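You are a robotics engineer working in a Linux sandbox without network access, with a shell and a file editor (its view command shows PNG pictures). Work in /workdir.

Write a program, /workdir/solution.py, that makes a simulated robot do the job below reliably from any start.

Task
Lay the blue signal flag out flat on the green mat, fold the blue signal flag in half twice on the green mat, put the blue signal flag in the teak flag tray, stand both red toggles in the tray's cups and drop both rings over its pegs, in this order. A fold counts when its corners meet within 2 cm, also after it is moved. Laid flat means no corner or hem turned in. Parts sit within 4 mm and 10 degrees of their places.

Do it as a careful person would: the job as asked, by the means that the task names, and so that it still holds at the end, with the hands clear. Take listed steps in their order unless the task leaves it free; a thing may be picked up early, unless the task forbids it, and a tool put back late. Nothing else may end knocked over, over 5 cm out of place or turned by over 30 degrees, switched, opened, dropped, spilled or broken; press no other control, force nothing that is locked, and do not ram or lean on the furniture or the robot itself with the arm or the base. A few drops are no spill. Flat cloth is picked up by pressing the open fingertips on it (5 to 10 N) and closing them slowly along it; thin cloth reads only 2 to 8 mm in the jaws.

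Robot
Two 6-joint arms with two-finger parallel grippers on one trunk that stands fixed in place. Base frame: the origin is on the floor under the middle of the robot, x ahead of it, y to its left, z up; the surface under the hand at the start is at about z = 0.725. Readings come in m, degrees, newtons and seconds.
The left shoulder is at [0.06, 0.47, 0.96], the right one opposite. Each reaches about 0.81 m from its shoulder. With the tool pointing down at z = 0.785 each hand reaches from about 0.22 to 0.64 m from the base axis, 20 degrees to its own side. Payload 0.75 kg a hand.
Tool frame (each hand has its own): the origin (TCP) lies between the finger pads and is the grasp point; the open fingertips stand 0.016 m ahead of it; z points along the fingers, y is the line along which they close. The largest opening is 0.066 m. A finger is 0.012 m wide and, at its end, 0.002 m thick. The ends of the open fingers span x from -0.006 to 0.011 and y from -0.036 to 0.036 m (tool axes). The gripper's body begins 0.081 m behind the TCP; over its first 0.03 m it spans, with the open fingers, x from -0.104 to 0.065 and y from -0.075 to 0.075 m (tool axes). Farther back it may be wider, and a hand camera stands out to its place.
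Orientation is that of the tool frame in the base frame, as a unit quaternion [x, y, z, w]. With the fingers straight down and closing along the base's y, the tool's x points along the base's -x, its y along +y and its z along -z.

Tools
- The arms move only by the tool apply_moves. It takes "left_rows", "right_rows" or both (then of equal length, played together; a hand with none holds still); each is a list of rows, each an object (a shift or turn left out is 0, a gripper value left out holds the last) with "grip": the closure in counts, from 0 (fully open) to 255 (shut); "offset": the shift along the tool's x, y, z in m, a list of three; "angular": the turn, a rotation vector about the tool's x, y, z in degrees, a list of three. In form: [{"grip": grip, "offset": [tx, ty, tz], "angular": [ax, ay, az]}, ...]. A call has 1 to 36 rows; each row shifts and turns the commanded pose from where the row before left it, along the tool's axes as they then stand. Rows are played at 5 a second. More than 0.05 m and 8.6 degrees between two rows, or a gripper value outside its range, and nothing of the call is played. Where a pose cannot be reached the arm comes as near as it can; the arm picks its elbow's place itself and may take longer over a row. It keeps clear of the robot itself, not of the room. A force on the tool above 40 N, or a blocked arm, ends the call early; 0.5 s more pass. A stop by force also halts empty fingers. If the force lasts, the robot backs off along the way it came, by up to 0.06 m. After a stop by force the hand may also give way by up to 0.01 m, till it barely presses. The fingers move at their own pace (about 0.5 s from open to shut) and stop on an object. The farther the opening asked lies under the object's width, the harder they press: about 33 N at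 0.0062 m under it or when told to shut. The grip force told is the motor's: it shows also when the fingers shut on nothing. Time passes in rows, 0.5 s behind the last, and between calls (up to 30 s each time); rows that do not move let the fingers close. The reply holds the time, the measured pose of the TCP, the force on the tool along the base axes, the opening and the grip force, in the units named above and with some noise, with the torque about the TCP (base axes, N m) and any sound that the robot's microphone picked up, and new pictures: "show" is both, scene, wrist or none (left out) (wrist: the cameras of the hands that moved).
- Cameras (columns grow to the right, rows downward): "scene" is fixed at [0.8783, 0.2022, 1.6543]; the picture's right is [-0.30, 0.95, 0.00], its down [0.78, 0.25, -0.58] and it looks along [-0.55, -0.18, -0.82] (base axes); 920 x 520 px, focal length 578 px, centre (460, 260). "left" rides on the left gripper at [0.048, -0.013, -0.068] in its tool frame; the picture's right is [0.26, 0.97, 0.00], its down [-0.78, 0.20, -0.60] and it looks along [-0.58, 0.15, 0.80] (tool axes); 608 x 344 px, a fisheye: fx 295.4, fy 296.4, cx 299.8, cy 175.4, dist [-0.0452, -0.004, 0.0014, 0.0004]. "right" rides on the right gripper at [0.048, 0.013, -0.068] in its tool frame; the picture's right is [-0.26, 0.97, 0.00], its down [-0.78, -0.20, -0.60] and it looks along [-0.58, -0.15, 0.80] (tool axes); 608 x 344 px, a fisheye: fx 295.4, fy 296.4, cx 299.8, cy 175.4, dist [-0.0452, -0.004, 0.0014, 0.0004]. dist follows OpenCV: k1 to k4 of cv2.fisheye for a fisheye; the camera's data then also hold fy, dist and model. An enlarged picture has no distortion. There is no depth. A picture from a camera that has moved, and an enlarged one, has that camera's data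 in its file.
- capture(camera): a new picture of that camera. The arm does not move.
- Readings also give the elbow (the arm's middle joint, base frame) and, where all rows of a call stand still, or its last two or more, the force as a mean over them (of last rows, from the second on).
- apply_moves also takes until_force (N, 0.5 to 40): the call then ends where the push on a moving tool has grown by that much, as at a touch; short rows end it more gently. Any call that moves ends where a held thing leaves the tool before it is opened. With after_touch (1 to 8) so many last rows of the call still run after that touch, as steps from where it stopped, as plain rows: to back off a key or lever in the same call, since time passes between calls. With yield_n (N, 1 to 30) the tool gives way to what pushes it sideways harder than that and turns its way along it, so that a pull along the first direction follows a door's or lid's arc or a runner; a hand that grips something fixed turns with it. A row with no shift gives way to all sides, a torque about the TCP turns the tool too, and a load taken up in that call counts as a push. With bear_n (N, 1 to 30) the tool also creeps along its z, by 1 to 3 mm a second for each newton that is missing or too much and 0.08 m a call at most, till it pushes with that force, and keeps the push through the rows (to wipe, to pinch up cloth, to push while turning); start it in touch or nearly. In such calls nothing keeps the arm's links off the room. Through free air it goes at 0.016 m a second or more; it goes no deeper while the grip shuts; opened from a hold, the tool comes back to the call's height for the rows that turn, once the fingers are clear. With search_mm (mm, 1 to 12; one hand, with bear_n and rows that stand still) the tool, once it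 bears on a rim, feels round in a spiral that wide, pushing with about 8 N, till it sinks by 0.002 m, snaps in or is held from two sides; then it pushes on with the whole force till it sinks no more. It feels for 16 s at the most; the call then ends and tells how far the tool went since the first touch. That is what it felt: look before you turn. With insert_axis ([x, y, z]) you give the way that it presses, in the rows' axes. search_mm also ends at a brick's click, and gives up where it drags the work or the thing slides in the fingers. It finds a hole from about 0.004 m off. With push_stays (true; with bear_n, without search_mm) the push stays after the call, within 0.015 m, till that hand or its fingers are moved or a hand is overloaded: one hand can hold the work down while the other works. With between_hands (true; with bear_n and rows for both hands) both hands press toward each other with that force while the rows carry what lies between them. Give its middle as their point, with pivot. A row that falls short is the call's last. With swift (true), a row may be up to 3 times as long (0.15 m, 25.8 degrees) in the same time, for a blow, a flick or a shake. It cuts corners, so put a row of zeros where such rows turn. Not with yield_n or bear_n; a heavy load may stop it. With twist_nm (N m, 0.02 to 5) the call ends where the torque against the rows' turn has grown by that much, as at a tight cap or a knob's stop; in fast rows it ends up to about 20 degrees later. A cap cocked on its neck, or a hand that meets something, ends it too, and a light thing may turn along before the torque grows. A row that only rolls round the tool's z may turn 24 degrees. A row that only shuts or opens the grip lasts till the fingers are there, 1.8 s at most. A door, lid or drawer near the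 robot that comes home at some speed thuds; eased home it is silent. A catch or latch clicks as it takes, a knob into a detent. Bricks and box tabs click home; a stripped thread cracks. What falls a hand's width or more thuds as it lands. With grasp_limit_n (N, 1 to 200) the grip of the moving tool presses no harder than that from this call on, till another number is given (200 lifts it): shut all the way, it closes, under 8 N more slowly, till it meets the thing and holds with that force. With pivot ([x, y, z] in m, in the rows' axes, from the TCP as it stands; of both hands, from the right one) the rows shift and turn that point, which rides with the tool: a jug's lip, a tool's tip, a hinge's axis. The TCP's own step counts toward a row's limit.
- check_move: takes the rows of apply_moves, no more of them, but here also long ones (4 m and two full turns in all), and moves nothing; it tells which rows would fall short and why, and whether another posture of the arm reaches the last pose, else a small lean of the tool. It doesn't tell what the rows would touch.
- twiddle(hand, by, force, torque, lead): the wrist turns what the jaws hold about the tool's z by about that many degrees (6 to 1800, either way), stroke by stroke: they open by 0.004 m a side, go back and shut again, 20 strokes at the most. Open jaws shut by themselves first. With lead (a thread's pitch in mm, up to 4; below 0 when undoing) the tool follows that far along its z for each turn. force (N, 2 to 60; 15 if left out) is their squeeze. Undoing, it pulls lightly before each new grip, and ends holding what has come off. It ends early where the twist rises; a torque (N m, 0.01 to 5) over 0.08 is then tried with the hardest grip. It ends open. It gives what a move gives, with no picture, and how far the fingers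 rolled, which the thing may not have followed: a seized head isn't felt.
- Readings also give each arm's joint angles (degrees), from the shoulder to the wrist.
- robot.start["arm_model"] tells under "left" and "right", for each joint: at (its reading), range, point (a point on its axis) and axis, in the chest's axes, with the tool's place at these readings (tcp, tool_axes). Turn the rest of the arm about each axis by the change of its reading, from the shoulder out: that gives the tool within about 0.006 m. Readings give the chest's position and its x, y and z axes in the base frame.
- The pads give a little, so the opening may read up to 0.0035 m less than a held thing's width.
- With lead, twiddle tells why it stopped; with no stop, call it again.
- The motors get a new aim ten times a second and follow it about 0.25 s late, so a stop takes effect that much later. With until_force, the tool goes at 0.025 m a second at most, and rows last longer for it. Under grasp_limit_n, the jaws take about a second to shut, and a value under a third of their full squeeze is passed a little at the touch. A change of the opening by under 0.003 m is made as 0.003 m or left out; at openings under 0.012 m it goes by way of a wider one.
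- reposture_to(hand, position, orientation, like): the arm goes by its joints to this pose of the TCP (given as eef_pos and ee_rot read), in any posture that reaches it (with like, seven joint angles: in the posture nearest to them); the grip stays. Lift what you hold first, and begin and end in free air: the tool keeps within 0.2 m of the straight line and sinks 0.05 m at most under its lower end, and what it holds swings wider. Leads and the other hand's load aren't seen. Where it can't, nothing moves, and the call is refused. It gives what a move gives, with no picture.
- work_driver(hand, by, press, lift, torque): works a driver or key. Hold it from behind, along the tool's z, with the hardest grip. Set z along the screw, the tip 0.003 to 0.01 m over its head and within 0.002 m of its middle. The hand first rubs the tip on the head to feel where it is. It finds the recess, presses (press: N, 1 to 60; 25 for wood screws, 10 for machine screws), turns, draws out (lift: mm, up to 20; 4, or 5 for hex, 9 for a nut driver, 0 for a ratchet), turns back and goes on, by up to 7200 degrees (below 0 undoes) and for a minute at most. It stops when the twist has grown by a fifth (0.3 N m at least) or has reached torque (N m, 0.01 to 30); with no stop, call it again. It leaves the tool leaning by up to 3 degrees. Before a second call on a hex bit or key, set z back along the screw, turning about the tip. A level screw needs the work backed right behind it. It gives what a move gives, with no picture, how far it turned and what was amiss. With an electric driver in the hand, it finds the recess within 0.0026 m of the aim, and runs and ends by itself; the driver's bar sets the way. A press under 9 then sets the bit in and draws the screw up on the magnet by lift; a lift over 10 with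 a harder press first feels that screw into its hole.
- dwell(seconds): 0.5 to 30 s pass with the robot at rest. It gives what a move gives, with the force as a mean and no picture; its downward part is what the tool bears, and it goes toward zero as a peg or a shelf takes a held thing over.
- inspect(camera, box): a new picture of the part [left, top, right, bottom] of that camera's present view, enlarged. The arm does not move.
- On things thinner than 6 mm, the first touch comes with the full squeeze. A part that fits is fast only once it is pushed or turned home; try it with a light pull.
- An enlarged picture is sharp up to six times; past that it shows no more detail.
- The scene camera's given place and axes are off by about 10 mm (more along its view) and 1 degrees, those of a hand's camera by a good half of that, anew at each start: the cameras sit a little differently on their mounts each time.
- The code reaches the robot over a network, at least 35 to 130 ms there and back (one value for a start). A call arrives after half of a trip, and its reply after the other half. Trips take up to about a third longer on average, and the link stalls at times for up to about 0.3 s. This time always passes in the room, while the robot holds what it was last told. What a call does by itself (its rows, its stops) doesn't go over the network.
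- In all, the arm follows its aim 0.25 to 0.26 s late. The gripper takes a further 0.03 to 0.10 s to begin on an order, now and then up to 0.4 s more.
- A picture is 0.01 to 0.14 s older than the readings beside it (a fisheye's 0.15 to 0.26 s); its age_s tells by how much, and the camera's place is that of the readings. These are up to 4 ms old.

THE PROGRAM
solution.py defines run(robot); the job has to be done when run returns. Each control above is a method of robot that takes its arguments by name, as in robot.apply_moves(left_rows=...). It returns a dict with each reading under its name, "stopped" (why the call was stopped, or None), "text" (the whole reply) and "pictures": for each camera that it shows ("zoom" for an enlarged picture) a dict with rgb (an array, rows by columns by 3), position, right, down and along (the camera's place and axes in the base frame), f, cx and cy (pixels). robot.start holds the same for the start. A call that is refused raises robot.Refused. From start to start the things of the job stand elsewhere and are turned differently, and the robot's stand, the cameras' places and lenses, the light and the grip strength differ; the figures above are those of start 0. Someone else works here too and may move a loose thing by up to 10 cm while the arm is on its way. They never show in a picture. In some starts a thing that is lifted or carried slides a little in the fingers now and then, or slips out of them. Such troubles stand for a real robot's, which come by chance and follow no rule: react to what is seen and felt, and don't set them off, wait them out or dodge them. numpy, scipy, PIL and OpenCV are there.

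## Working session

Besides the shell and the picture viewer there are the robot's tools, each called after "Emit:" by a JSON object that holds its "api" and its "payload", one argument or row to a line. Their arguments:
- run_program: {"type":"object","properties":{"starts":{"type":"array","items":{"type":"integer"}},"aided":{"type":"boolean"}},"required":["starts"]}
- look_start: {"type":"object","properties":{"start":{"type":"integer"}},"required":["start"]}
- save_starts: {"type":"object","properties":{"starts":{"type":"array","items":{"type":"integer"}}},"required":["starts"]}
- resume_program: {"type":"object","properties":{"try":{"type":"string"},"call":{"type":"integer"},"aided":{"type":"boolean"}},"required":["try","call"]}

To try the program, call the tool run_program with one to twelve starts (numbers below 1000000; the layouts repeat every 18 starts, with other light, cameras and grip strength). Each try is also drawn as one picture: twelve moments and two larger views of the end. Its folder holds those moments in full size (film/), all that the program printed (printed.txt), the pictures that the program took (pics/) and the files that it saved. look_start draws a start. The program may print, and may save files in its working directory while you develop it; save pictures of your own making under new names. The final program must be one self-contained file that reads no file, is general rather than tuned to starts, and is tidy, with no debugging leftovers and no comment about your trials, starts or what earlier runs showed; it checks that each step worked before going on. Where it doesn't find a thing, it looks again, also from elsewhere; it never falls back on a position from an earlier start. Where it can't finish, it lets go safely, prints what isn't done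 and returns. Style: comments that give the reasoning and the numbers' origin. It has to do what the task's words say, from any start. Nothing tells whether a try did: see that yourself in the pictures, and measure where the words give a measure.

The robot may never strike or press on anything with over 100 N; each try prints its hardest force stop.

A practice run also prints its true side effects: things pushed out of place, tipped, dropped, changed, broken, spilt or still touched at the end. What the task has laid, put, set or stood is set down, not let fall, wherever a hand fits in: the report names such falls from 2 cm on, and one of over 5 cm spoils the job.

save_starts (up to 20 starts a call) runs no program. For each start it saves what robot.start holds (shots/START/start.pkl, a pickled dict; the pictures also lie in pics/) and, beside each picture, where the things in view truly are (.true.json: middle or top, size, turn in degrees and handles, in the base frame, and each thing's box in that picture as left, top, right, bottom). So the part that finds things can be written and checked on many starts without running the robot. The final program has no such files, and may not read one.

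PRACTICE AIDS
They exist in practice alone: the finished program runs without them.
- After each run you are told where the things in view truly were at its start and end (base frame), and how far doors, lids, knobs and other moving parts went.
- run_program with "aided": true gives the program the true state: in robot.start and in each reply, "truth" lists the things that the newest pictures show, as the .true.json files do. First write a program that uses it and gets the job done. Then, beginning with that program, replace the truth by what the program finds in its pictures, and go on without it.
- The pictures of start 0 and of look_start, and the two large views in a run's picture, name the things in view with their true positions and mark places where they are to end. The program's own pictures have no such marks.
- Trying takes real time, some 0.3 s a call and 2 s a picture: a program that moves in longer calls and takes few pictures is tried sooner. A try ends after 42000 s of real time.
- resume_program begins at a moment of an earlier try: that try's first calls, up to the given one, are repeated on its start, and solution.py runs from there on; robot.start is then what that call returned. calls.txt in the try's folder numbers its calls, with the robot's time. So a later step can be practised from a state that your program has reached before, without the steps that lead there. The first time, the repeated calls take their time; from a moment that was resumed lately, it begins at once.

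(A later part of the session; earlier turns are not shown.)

View /workdir/dev/m.png

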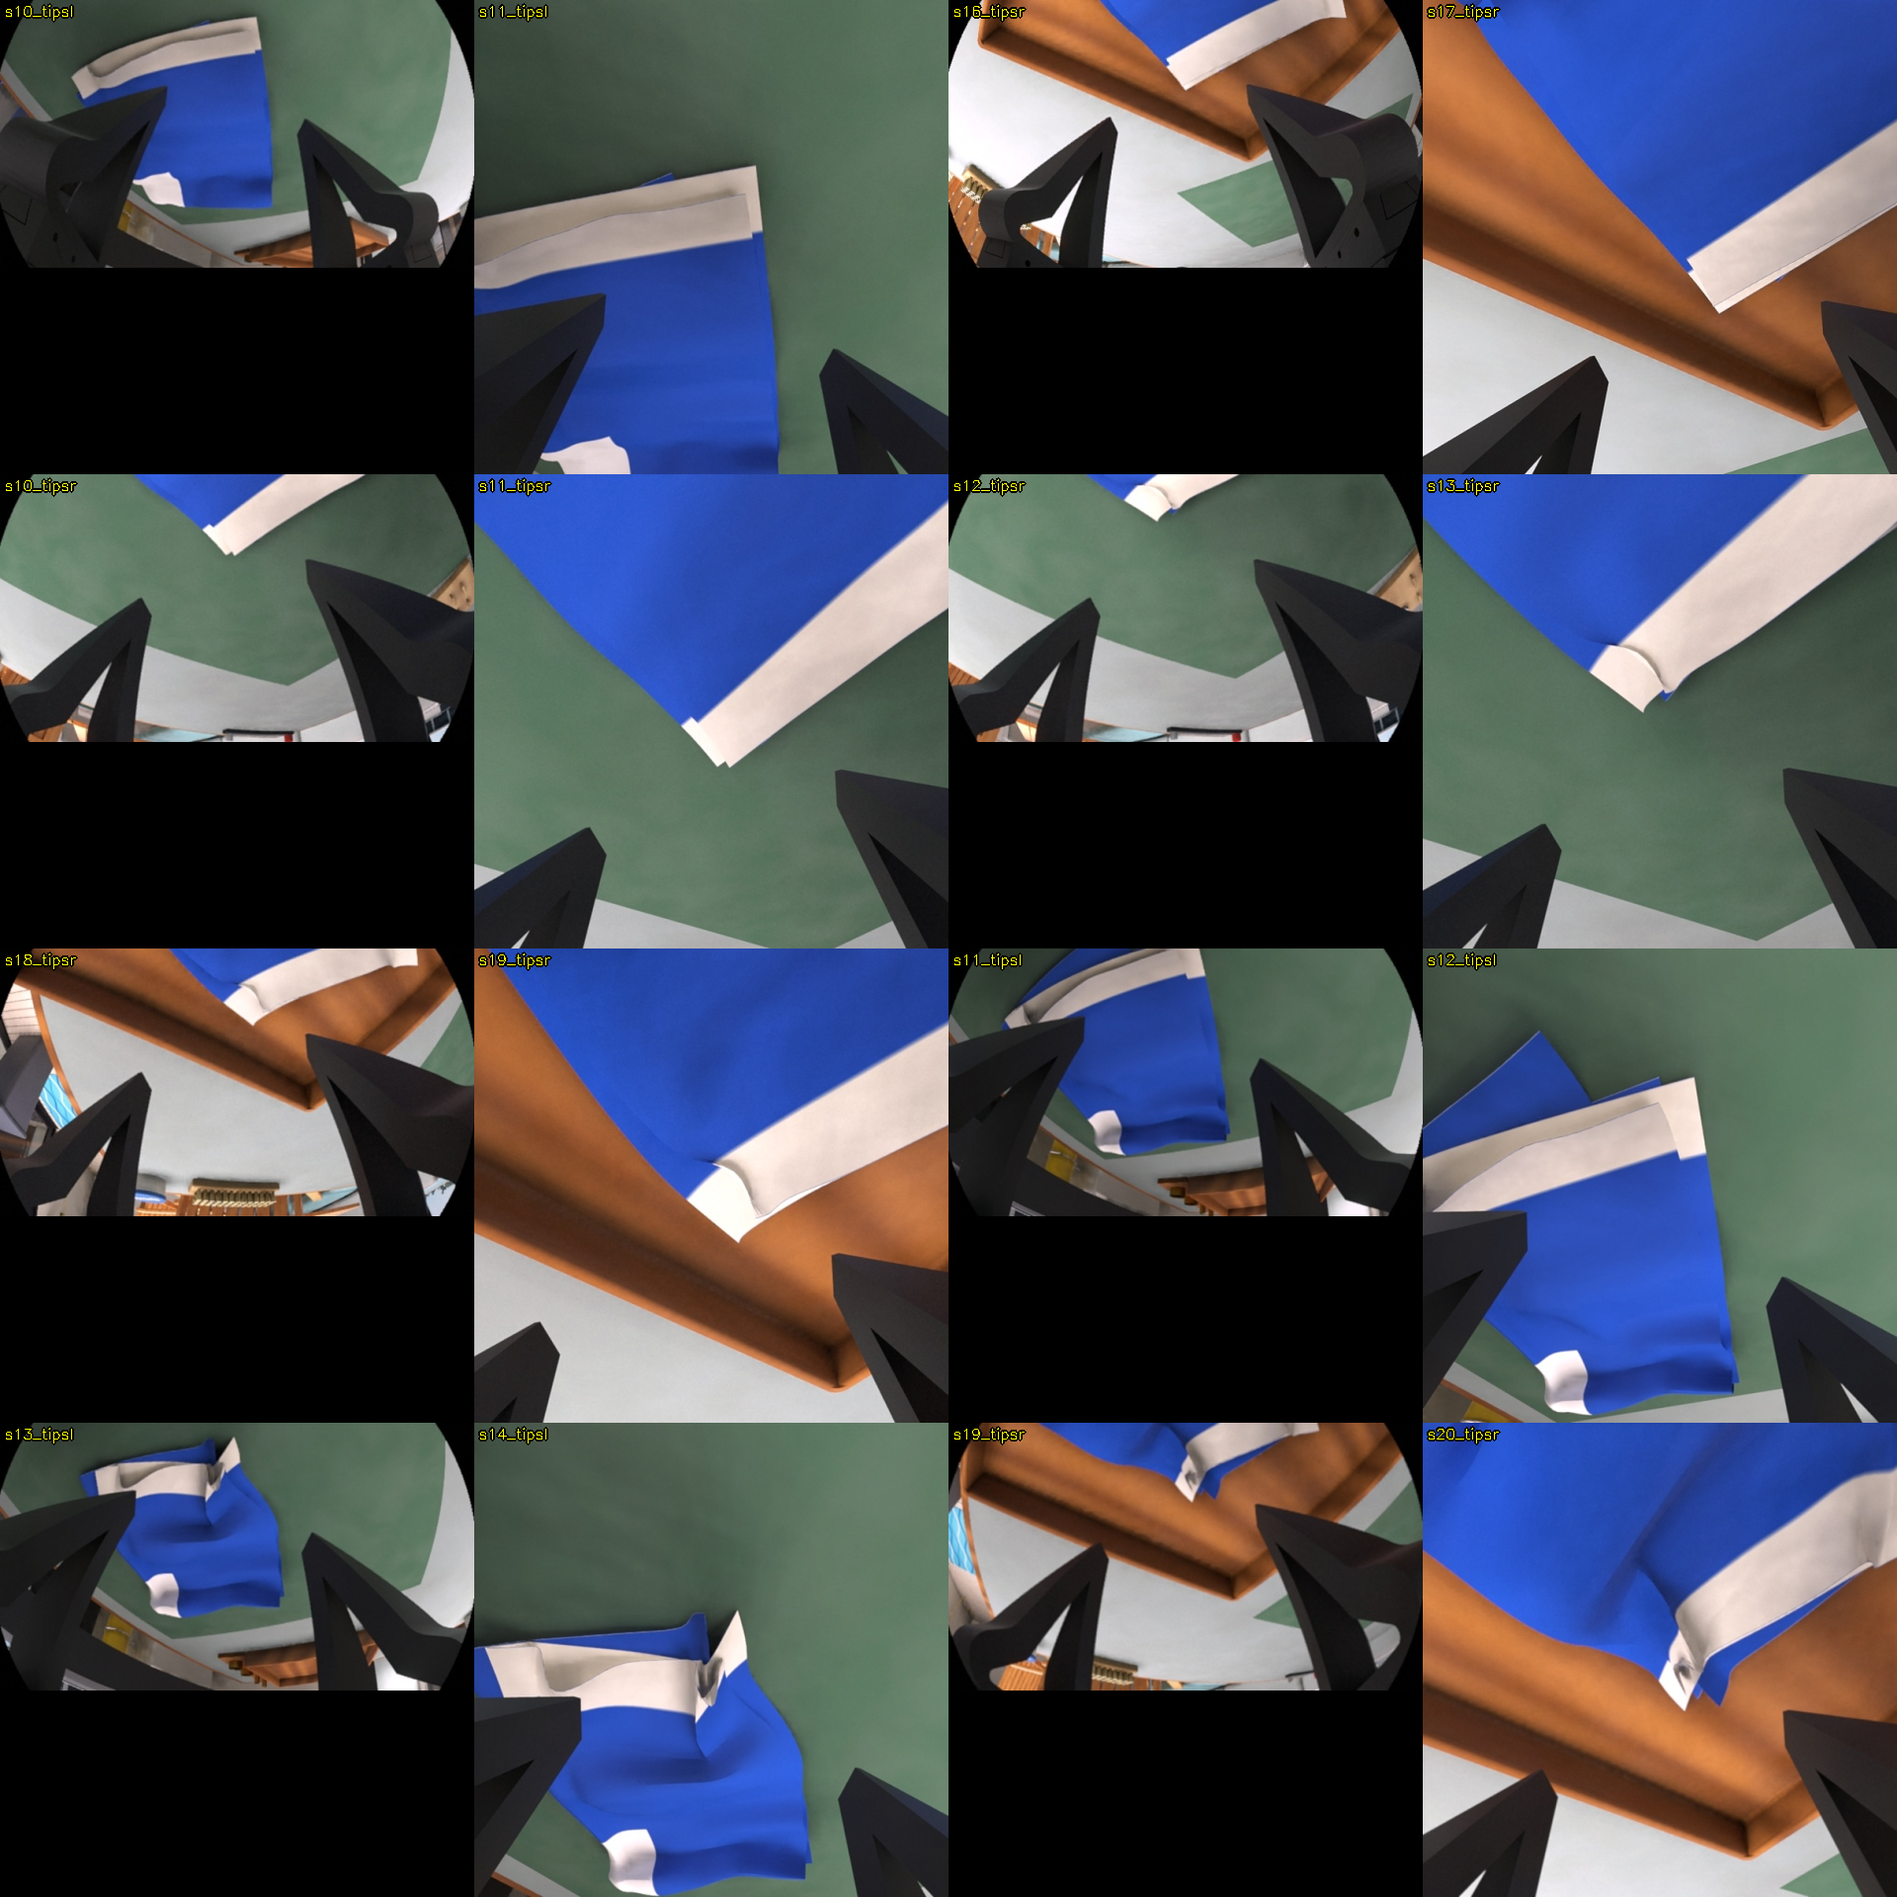

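```bash
cd /workdir; ls; ls src dev | head -120; wc -l src/*.py; cat src/65_fold.py
```

```text
dev
pics
runs
shots
solution.py
src
src_old
src_old2
src_old3
src_old4
src_old5
start0
dev:
__pycache__
an12.py
beam.py
build.py
cal
cal1.pkl
cal1.py
cal2.py
cal3.py
cal4.py
cal5.py
carve.py
chain.py
col.py
devtools.py
dry10.py
dry6.py
dry7.py
dry8.py
dry9.py
e_ab.py
e_flag.py
e_lift.py
e_pinch.py
f1.py
fake.py
full.py
g1.py
g2.py
gaps.sh
hull.npy
last.sh
layouts.png
layouts.py
lint.py
m.png
m1.png
meas.py
mont.py
p1.py
p2.py
p3.py
plan2.py
r12.npy
replay.py
sheet.py
sheet0.png
sheet1.png
sheet2.png
show.sh
sol.py
stiff.py
stiff2.py
t_cal.py
t_corner.py
t_hair.py
t_side.py
t_tray.py
tp.py
variant.txt
vis.py
x1.py
x10.py
x11.py
x12.py
x13.py
x14.py
x15.py
x16.py
x17.py
x18.py
x2.py
x3.py
x4.py
x5.py
x6.py
x7.py
x8.py
x9.py
xc2.py
xc3.py
xcommon.py
xlib.py
y1.py
y10.py
y2.py
y3.py
y4.py
y4_old.py
y5.py
y6.py
y7.py
y8.py
y9.py
ycommon.py
z1.py
z2.py
zcommon.py

src:
00_head.py
10_geom.py
20_arm.py
25_clear.py
30_calib.py
40_touch.py
45_flag_sight.py
46_tray_sight.py
47_part_sight.py
50_tray.py
60_flag.py
65_fold.py
70_parts.py
90_run.py
    18 src/00_head.py
   225 src/10_geom.py
   282 src/20_arm.py
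    28 src/25_clear.py
   198 src/30_calib.py
   117 src/40_touch.py
   131 src/45_flag_sight.py
    99 src/46_tray_sight.py
   169 src/47_part_sight.py
    94 src/50_tray.py
   141 src/60_flag.py
   304 src/65_fold.py
   254 src/70_parts.py
    47 src/90_run.py
  2107 total
# ---------------------------------------------------------------- folding the flag

# Both folds are made alike: the middle line is pinched up, the two halves hang down
# side by side, and a quick swing lays them down trailing behind the hand. So the
# corners meet by symmetry, and no fingertip has to part one thin layer from another.

# The near right and far left corners are creased and curl toward the flag's upper side. With the
# near half laid on top, and then the left half, both curl downward and are pressed flat.
FOLD_LINE = 0.48       # where the first fold is laid down: the hanging cloth clears the platform
DOUBLED = 0.117        # the fold's roll takes up some cloth, so the open hems lie only this far from that line
# One row each: the way still to go, the height, and how far the hand leans the way it goes.
# The way shrinks faster than the height, so the hems touch down trailing and do not roll under.
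FIRST_SWING = [(0.113, 0.112, 22), (0.032, 0.052, 16), (0.006, 0.025, 9), (0.0, 0.014, 6)]
SECOND_SWING = [(0.16, 0.13, 20), (0.07, 0.058, 4), (0.035, 0.022, -8)]
# The lift before the second swing: the share of the way to the swing's start, and the height.
SECOND_LIFT = [(0, 0.02), (0, 0.06), (0.05, 0.11), (0.2, 0.155), (0.45, 0.185), (0.72, 0.198), (0.92, 0.198),
               (1, 0.19)]


def swing(rig, rows):
    """Play one pose a row, fast enough for the hanging cloth to trail as it lands."""
    rig.run({arm: arm.line(poses, [1] * len(poses)) for arm, poses in rows.items()}, swift=True, free=False)


def release(rig, poses):
    """Lower the fold to these poses, open a little and draw the fingers off it along their length."""
    rig.move(poses, 0.06, grasp_limit_n=200)
    rig.hold(list(poses), 2, jaws={arm: 0.015 for arm in poses})
    rig.move({arm: shifted(T, -0.045 * T[:3, 2]) for arm, T in poses.items()}, 0.08)


def take_up(rig, arms):
    """Take the push off after a pinch and firm the grip; tells whether there is cloth in it."""
    rig.run({arm: [arm.joints] for arm in arms}, push={arm: -UP for arm in arms}, grasp_limit_n=20)
    dbg('grip', rig, arms)
    return has_cloth(arms)


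def first_fold(rig, corners, place):
    """Double the flat flag, near hem on far hem. Tells whether the hands kept their hold."""
    arms, opening, force, goals = rig.arms, 0.044, 9.0, {}
    for arm, near, far in zip(arms, corners, corners[::-1]):
        along = unit(far.point - near.point)
        inward = -arm.side * np.cross(UP, along)
        # The half that lands on top comes out 6 mm short, so the pinch is made off the middle.
        spot = (near.point + far.point) / 2 + 0.016 * inward + 0.001 * along
        goals[arm] = tips_at(spot, leaning(arm, [spot + UP * 0.04], bearing(inward), 5))
    rig.travel(lifted(goals, 0.04), 0.05, jaws={arm: opening for arm in arms})
    press(rig, goals, force, {arm: opening for arm in arms}, 0.006)
    dbg('aim', rig, goals)
    pinch(rig, goals, force, opening)
    dbg('pinched', rig)
    taken = {arm: arm.pose for arm in arms}
    span = min(np.linalg.norm(tips_of(taken[rig.left]) - tips_of(taken[rig.right])) + 0.003, FLAG[1] - 0.034)
    # Each half hangs 0.128 m, and its hem clears the mat by 30 mm when the swing begins.
    height, start = (FLAG[0] - opening) / 2 + 0.03, FOLD_LINE - 0.258

    def hands(x, height, tilt):
        return {arm: tips_at([x, place[1] + arm.side * span / 2, TABLE + height],
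                             tilted(attitude(-arm.side * 90, 5), AHEAD, tilt)) for arm in arms}

    def by_arm(steps):
        return {arm: [step[arm] for step in steps] for arm in arms}

    if take_up(rig, arms):
        x = np.mean([tips_of(T)[0] for T in taken.values()])
        rig.move(by_arm([lifted(taken, 0.03), hands(x, height, 0), hands(start, height, 25)]), 0.12, rest=3)
    if not has_cloth(arms):
        release(rig, lifted(taken, 0.012))
        return False
    # The swing stops 30 mm short; the slow rest of the way draws the layers straight.
    swing(rig, by_arm([hands(FOLD_LINE - 0.03 - way, height, tilt) for way, height, tilt in FIRST_SWING]))
    release(rig, hands(FOLD_LINE, 0.006, -22))
    return True


def open_corners(rig, outline):
    """The points of the doubled flag's left and right open corners, or None if it does not lie straight."""
    expected = {rig.left: outline[0], rig.right: outline[1]}
    views = rig.peer({arm: tips_at(c.spot(0.015, 0.0, 0.062), attitude(bearing(c.inward), 12))
                      for arm, c in expected.items()}, 0.05, jaws={arm: JAW for arm in expected})
    dbg('keep', rig, 'layers', *views.values())
    left, right = (c.seen(views[arm], lengths=(0.08, 0.07)) for arm, c in expected.items())
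    if left and right and abs(np.linalg.norm(left.point - right.point) - FLAG[1]) < 0.014:
        return left.point, right.point
    return None


def second_fold(rig, mat, arm, left, right):
    """Double the flag again, given its open corners. Returns where it then lies, or None."""
    opening, force, yaw = 0.065, 10.0, bearing(left - right) - 90
    # The pinch is near the middle of the doubled flag's depth, so that it hangs straight.
    aim = spot = (left + right) / 2 + 0.06 * heading(yaw) + 0.001 * LEFT
    goal = tips_at(spot, leaning(arm, [spot + UP * 0.05], yaw))
    rig.travel({arm: shifted(goal, UP * 0.05), rig.other(arm): resting_place(rig.other(arm))}, 0.07,
               jaws={arm: opening})
    for attempt in range(3):
        press(rig, {arm: shifted(goal, aim - spot)}, force, {arm: opening}, 0.012)
        # A miss across the flag counts twice at its corners.
        miss = (tips_of(arm.pose) - spot) * [1, 1, 0]
        dbg('aim2', rig, arm, goal)
        if abs(miss[1]) < 0.002 or attempt == 2:
            break
        aim = aim - 0.6 * miss
        let_up(rig, [arm])
    pinch(rig, {arm: goal}, force, opening, slowly=True)
    dbg('shape', rig, 'pinched')
    taken, lean = tips_of(arm.pose), np.degrees(np.arccos(-goal[2, 2]))

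    def hand(xy, height, tilt, askew=0.0):
        def pose(give):
            R = tilted(attitude(askew * yaw, askew * lean), -LEFT, tilt - arm.side * give)
            return tips_at(at(xy, TABLE + height), R)
        return pose(first_good(range(0, 50, 2), lambda give: arm.stretch(pose(give)) < REACH - 0.01))

    # The fold is laid down where this arm reaches both ends of the 0.275 m swing.
    end = np.array([mat.place[0] - 0.03, -0.05 if arm is rig.left else -0.15, TABLE])
    rows = [hand(taken + share * (end + 0.275 * LEFT - taken), height, share * 30, 1 - share)
            for share, height in SECOND_LIFT]
    rows += [hand(end + way * LEFT, height, tilt) for way, height, tilt in SECOND_SWING]
    # Given time, the hanging layers would sag apart; so lift and swing are one motion.
    if take_up(rig, [arm]):
        swing(rig, {arm: rows})
    if not has_cloth([arm]):
        release(rig, {arm: shifted(arm.pose, UP * 0.01)})
        return None
    release(rig, {arm: hand(end, 0.008, -22)})
    dbg('shape', rig, 'FOLD2')
    return end + 0.075 * LEFT


def fold_flag(rig, mat, keeper):
    """Lay the flag flat and fold it twice; returns where the folded flag lies."""
    retire(rig, rig.arms)
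    place = choose_place(rig, mat)
    for _ in range(4):
        keeper.find()
        keeper.make_room(0.32, place[1] - FLAG[1] / 2 - 0.012)
        if first_fold(rig, lay_flat(rig, mat, place), place):
            break
    else:
        raise Trouble("the flag slips from the fingers")
    dbg('pairs', rig, 'FOLD1')
    outline = corners_from([at([FOLD_LINE - DOUBLED + 0.068, place[1]] + way[:2] * [0.068, FLAG[1] / 2], TABLE)
                            for way in DIAGONALS])
    arm = rig.right if place[1] < 0 else rig.left
    for _ in range(6):
        corners = open_corners(rig, outline)
        middle = corners and second_fold(rig, mat, arm, *corners)
        if middle is not None:
            cloth = folded_flag(rig, middle)
            dbg('log', 'folded size', mm(np.ptp(cloth, axis=0)))
            if np.ptp(cloth, axis=0).max() < 0.6 * FLAG[1]:
                join_corners(rig, arm, cloth, heading(130), TABLE, anyway=True)
                return middle
        # A ruck is drawn out as it was from the flat flag; both layers go with the fingertips.
        survey = Survey(rig, mat, outline)
        if survey.corners:
            spread(rig, survey, [FOLD_LINE - DOUBLED, place[1]], 0.055)
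    raise Trouble("the second fold does not come about")


# ---------------------------------------------------------------- bringing the corners together

def folded_flag(rig, middle):
    """The points that the folded flag covers, as the right hand sees them about here."""
    arm = rig.right
    for turned in (0, 50):
        view = rig.peer({arm: lookout(arm, middle, 0.28, turned, -5), rig.left: resting_place(rig.left)},
                        jaws={arm: JAW})[arm]
        dbg('keep', rig, 'bundle', view)
        plan = Plan(view, middle, 0.24, TABLE + 0.012, 0.002)
        parts = blobs(closed(opened(is_blue(smooth(plan.rgb)), 1) & view.shows(plan.points), 3), 1500)
        if parts:
            return plan.points[parts[0]]
    raise Trouble("the folded flag is not to be found")


def view_tips(rig, arm, near, out):
    """The folded flag's corner tips near a point and the way they point, from close by."""
    for turned in (0, -30, 30):
        # The left hand looks at them from outside, the right one over the flag.
        point = near + UP * 0.06 - arm.side * 0.005 * out
        pose = tips_at(point, leaning(arm, [point], bearing(-arm.side * out) + turned, 12))
        view = rig.peer({arm: pose, rig.other(arm): resting_place(rig.other(arm))}, 0.06, jaws={arm: JAW})[arm]
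        zoom = rig.close_up(arm, view, box_corners(near - [0.06, 0.06, 0], near + [0.06, 0.06, 0]))
        dbg('keep', rig, 'tips', view, zoom)
        found = loose_corners(zoom, near, out)
        dbg('tips', rig, near, found)
        if found:
            return found
    raise Trouble("the flag's corners are not to be seen")


def squeeze(rig, arm, first, second, out):
    """Set a fingertip on each of two corners and shut the jaws; returns where the corners then lie.

    Each corner swings about the flag's middle. The hand draws outward meanwhile,
    or the cloth would only buckle and spring back.
    """
    force, opening = 9.0, np.clip(np.linalg.norm(first - second) + 0.006, 0.026, JAW)
    square = unit(np.cross(first - second, UP))
    spot, pull = (first + second) / 2 - 0.009 * out, 0.4 * opening * out
    R = leaning(arm, [spot + pull + UP * 0.03], bearing(-arm.side * square * np.sign(square @ out)), 10)
    # A leaning fingertip touches with the edge that lies 8.5 mm off the tool's axis.
    goal = tips_at(at(spot - 0.0085 * R[:, 0], spot[2]), R)
    dbg('log', 'squeeze', mm(opening), 'out', round(bearing(out)), 'yaw', round(bearing(-R[:, 0])), 'lean', round(np.degrees(np.arccos(-R[2, 2]))))
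    # The fingertips come down on a slant, which strokes curled tips outward instead of folding them in.
    for height, back, speed in ((0.04, 0.014, 0.15), (0.02, 0.014, 0.07), (0.009, 0.007, 0.04), (0.0005, 0, 0.03)):
        rig.move({arm: shifted(resting(goal), UP * height - out * back)}, speed, free=back > 0, jaws={arm: opening})
    bear(rig, [arm], force)
    stroke(rig, {arm: goal}, force, {arm: [[opening]]})
    dbg('aim', rig, {arm: goal})
    dbg('shape', rig, 'down')
    start = tips_of(arm.pose)
    for share in np.linspace(0, 1, 4 if opening > 0.03 else 3)[1:]:
        width = opening + share * (0.003 - opening)
        if rig.move({arm: tips_at(at(start + share * pull, tips_of(arm.pose)[2]), R)}, 0.03,
                    push={arm: force * (0.4 * out - UP)}, jaws={arm: width})["stopped"]:
            arm.push = np.zeros(3)
            bear(rig, [arm], force)
        stroke(rig, {arm: goal}, force, {arm: [[width]]})
    rig.run({arm: [arm.joints] * 2}, push={arm: -UP}, jaws={arm: 0.012})
    rig.move({arm: [shifted(arm.pose, UP * h) for h in (0.004, 0.008, 0.035)]}, 0.1)
    dbg('shape', rig, 'SQ')
    return (first + second) / 2 + pull


def join_corners(rig, arm, cloth, out, level, anyway=False):
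    """See that the folded flag's four corners meet; they point about this way and lie on this level.

    With anyway they are squeezed at least once, for a white tip on the white strip does not show.
    """
    near = at(cloth[np.argmax(cloth @ out)], level)
    # The curled tips stand up to 12 mm above the lowest, which leaves 16 mm of the 20 allowed.
    enough = 0.013 if anyway else 0.016
    for attempt in range(5):
        tips, way = view_tips(rig, arm, near, out)
        spread = np.linalg.norm(tips[:, None] - tips, axis=2).max()
        if anyway and attempt == 0:
            # The hidden tip lies back along the strip from the leftmost one.
            tips = np.vstack([tips, tips[np.argmin(tips @ np.cross(UP, way))] + 0.01 * AHEAD])
        elif spread < enough:
            return
        # A squeeze helps corners that lie side by side, not those that lie one behind the other.
        pairs = [(a, b) for a, b in itertools.combinations(tips, 2)
                 if abs((a - b) @ np.cross(UP, way)) > max(0.8 * abs((a - b) @ way), 0.005)]
        if not pairs or attempt == 4:
            break
        near = squeeze(rig, arm, *max(pairs, key=lambda pair: np.linalg.norm(pair[0] - pair[1])), way)
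    if spread > 0.02:
        dbg('log', 'WOULD GIVE UP', mm(spread))
        dbg('keep', rig, 'none'); return
        raise Trouble("the flag's corners do not meet")


# ---------------------------------------------------------------- putting the flag into the tray

def scoop(rig, edge, yaw):
    """Take all layers at the second fold: one fingertip holds them down, the other slides under."""
    arm, opening, force = rig.right, 0.056, 6.0

    def axes(yaw):
        return leaning(arm, [edge + UP * 0.05 + heading(yaw + 90) * (opening - 0.012)], yaw)
    # Far to the left the hand rather turns outward than leans by over 16 degrees.
    yaw = first_good([yaw, yaw + 15, yaw + 30], lambda yaw: -axes(yaw)[2, 2] > np.cos(np.radians(17)))
    across = heading(yaw + 90)
    goal = dipped(tips_at(edge + across * (opening / 2 - 0.012), axes(yaw)), -across, 0.0007, opening)
    rig.travel({arm: shifted(goal, UP * 0.06)}, 0.07, jaws={arm: opening})
    press(rig, {arm: goal}, force, {arm: opening}, 0.025)
    stroke(rig, {arm: goal}, force, {arm: [[opening]]})
    rig.move({arm: tips_at(tips_of(arm.pose) + across * (opening - 0.005) / 2, goal[:3, :3])}, 0.016,
             push={arm: -force * UP}, jaws={arm: 0}, rest=2)
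    rig.run({arm: [arm.joints]}, push={arm: -UP})
    dbg('shape', rig, 'scooped')
    return has_cloth([arm])


def stow_flag(rig, keeper, middle):
    """Draw the folded flag by its fold over the tray's left wall, till all of it lies inside."""
    arm = rig.right
    for _ in range(5):
        tray = keeper.find()
        cloth = folded_flag(rig, middle)
        middle, inside = at(cloth.mean(0), TABLE), tray.holds(cloth, 0.003).mean()
        dbg('log', 'bundle', mm(middle[:2]), 'inside', inside.round(3))
        dbg('shape', rig, 'seen')
        if inside > 0.99:
            return join_corners(rig, arm, cloth, heading(tray.yaw + 130), TABLE + Tray.FLOOR)
        yaw = tray.yaw if inside > 0.2 else 0.0
        own = (cloth - middle) @ turn(UP * np.radians(yaw))
        edge = middle + heading(yaw + 90) * own[np.abs(own[:, 0]) < 0.015, 1].min()
        edge[2] += Tray.FLOOR * tray.holds(edge)
        if scoop(rig, edge, yaw):
            # Left of the tray's middle, height, and how far the hand leans the way it goes.
            steps = [(0.16, 0.07, 20), (0.06, 0.055, 20), (-0.06, 0.035, 5), (-0.06, 0.016, 0)]
            now = apply(inverse(tray.pose), tips_of(arm.pose))[1]
            path = [tips_at(tray.world([Tray.INSIDE[0], min(left, now), height]),
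                            tilted(attitude(tray.yaw), -tray.pose[:3, 1], tilt)) for left, height, tilt in steps]
            rig.move({arm: [shifted(arm.pose, UP * 0.03)] + path}, 0.1)
            dbg('shape', rig, 'in')
            middle = at(tips_of(arm.pose), TABLE) + 0.08 * tray.pose[:3, 1]
        rig.hold([arm], 2, jaws={arm: 0.024})
    raise Trouble("the flag does not go into the tray")
```

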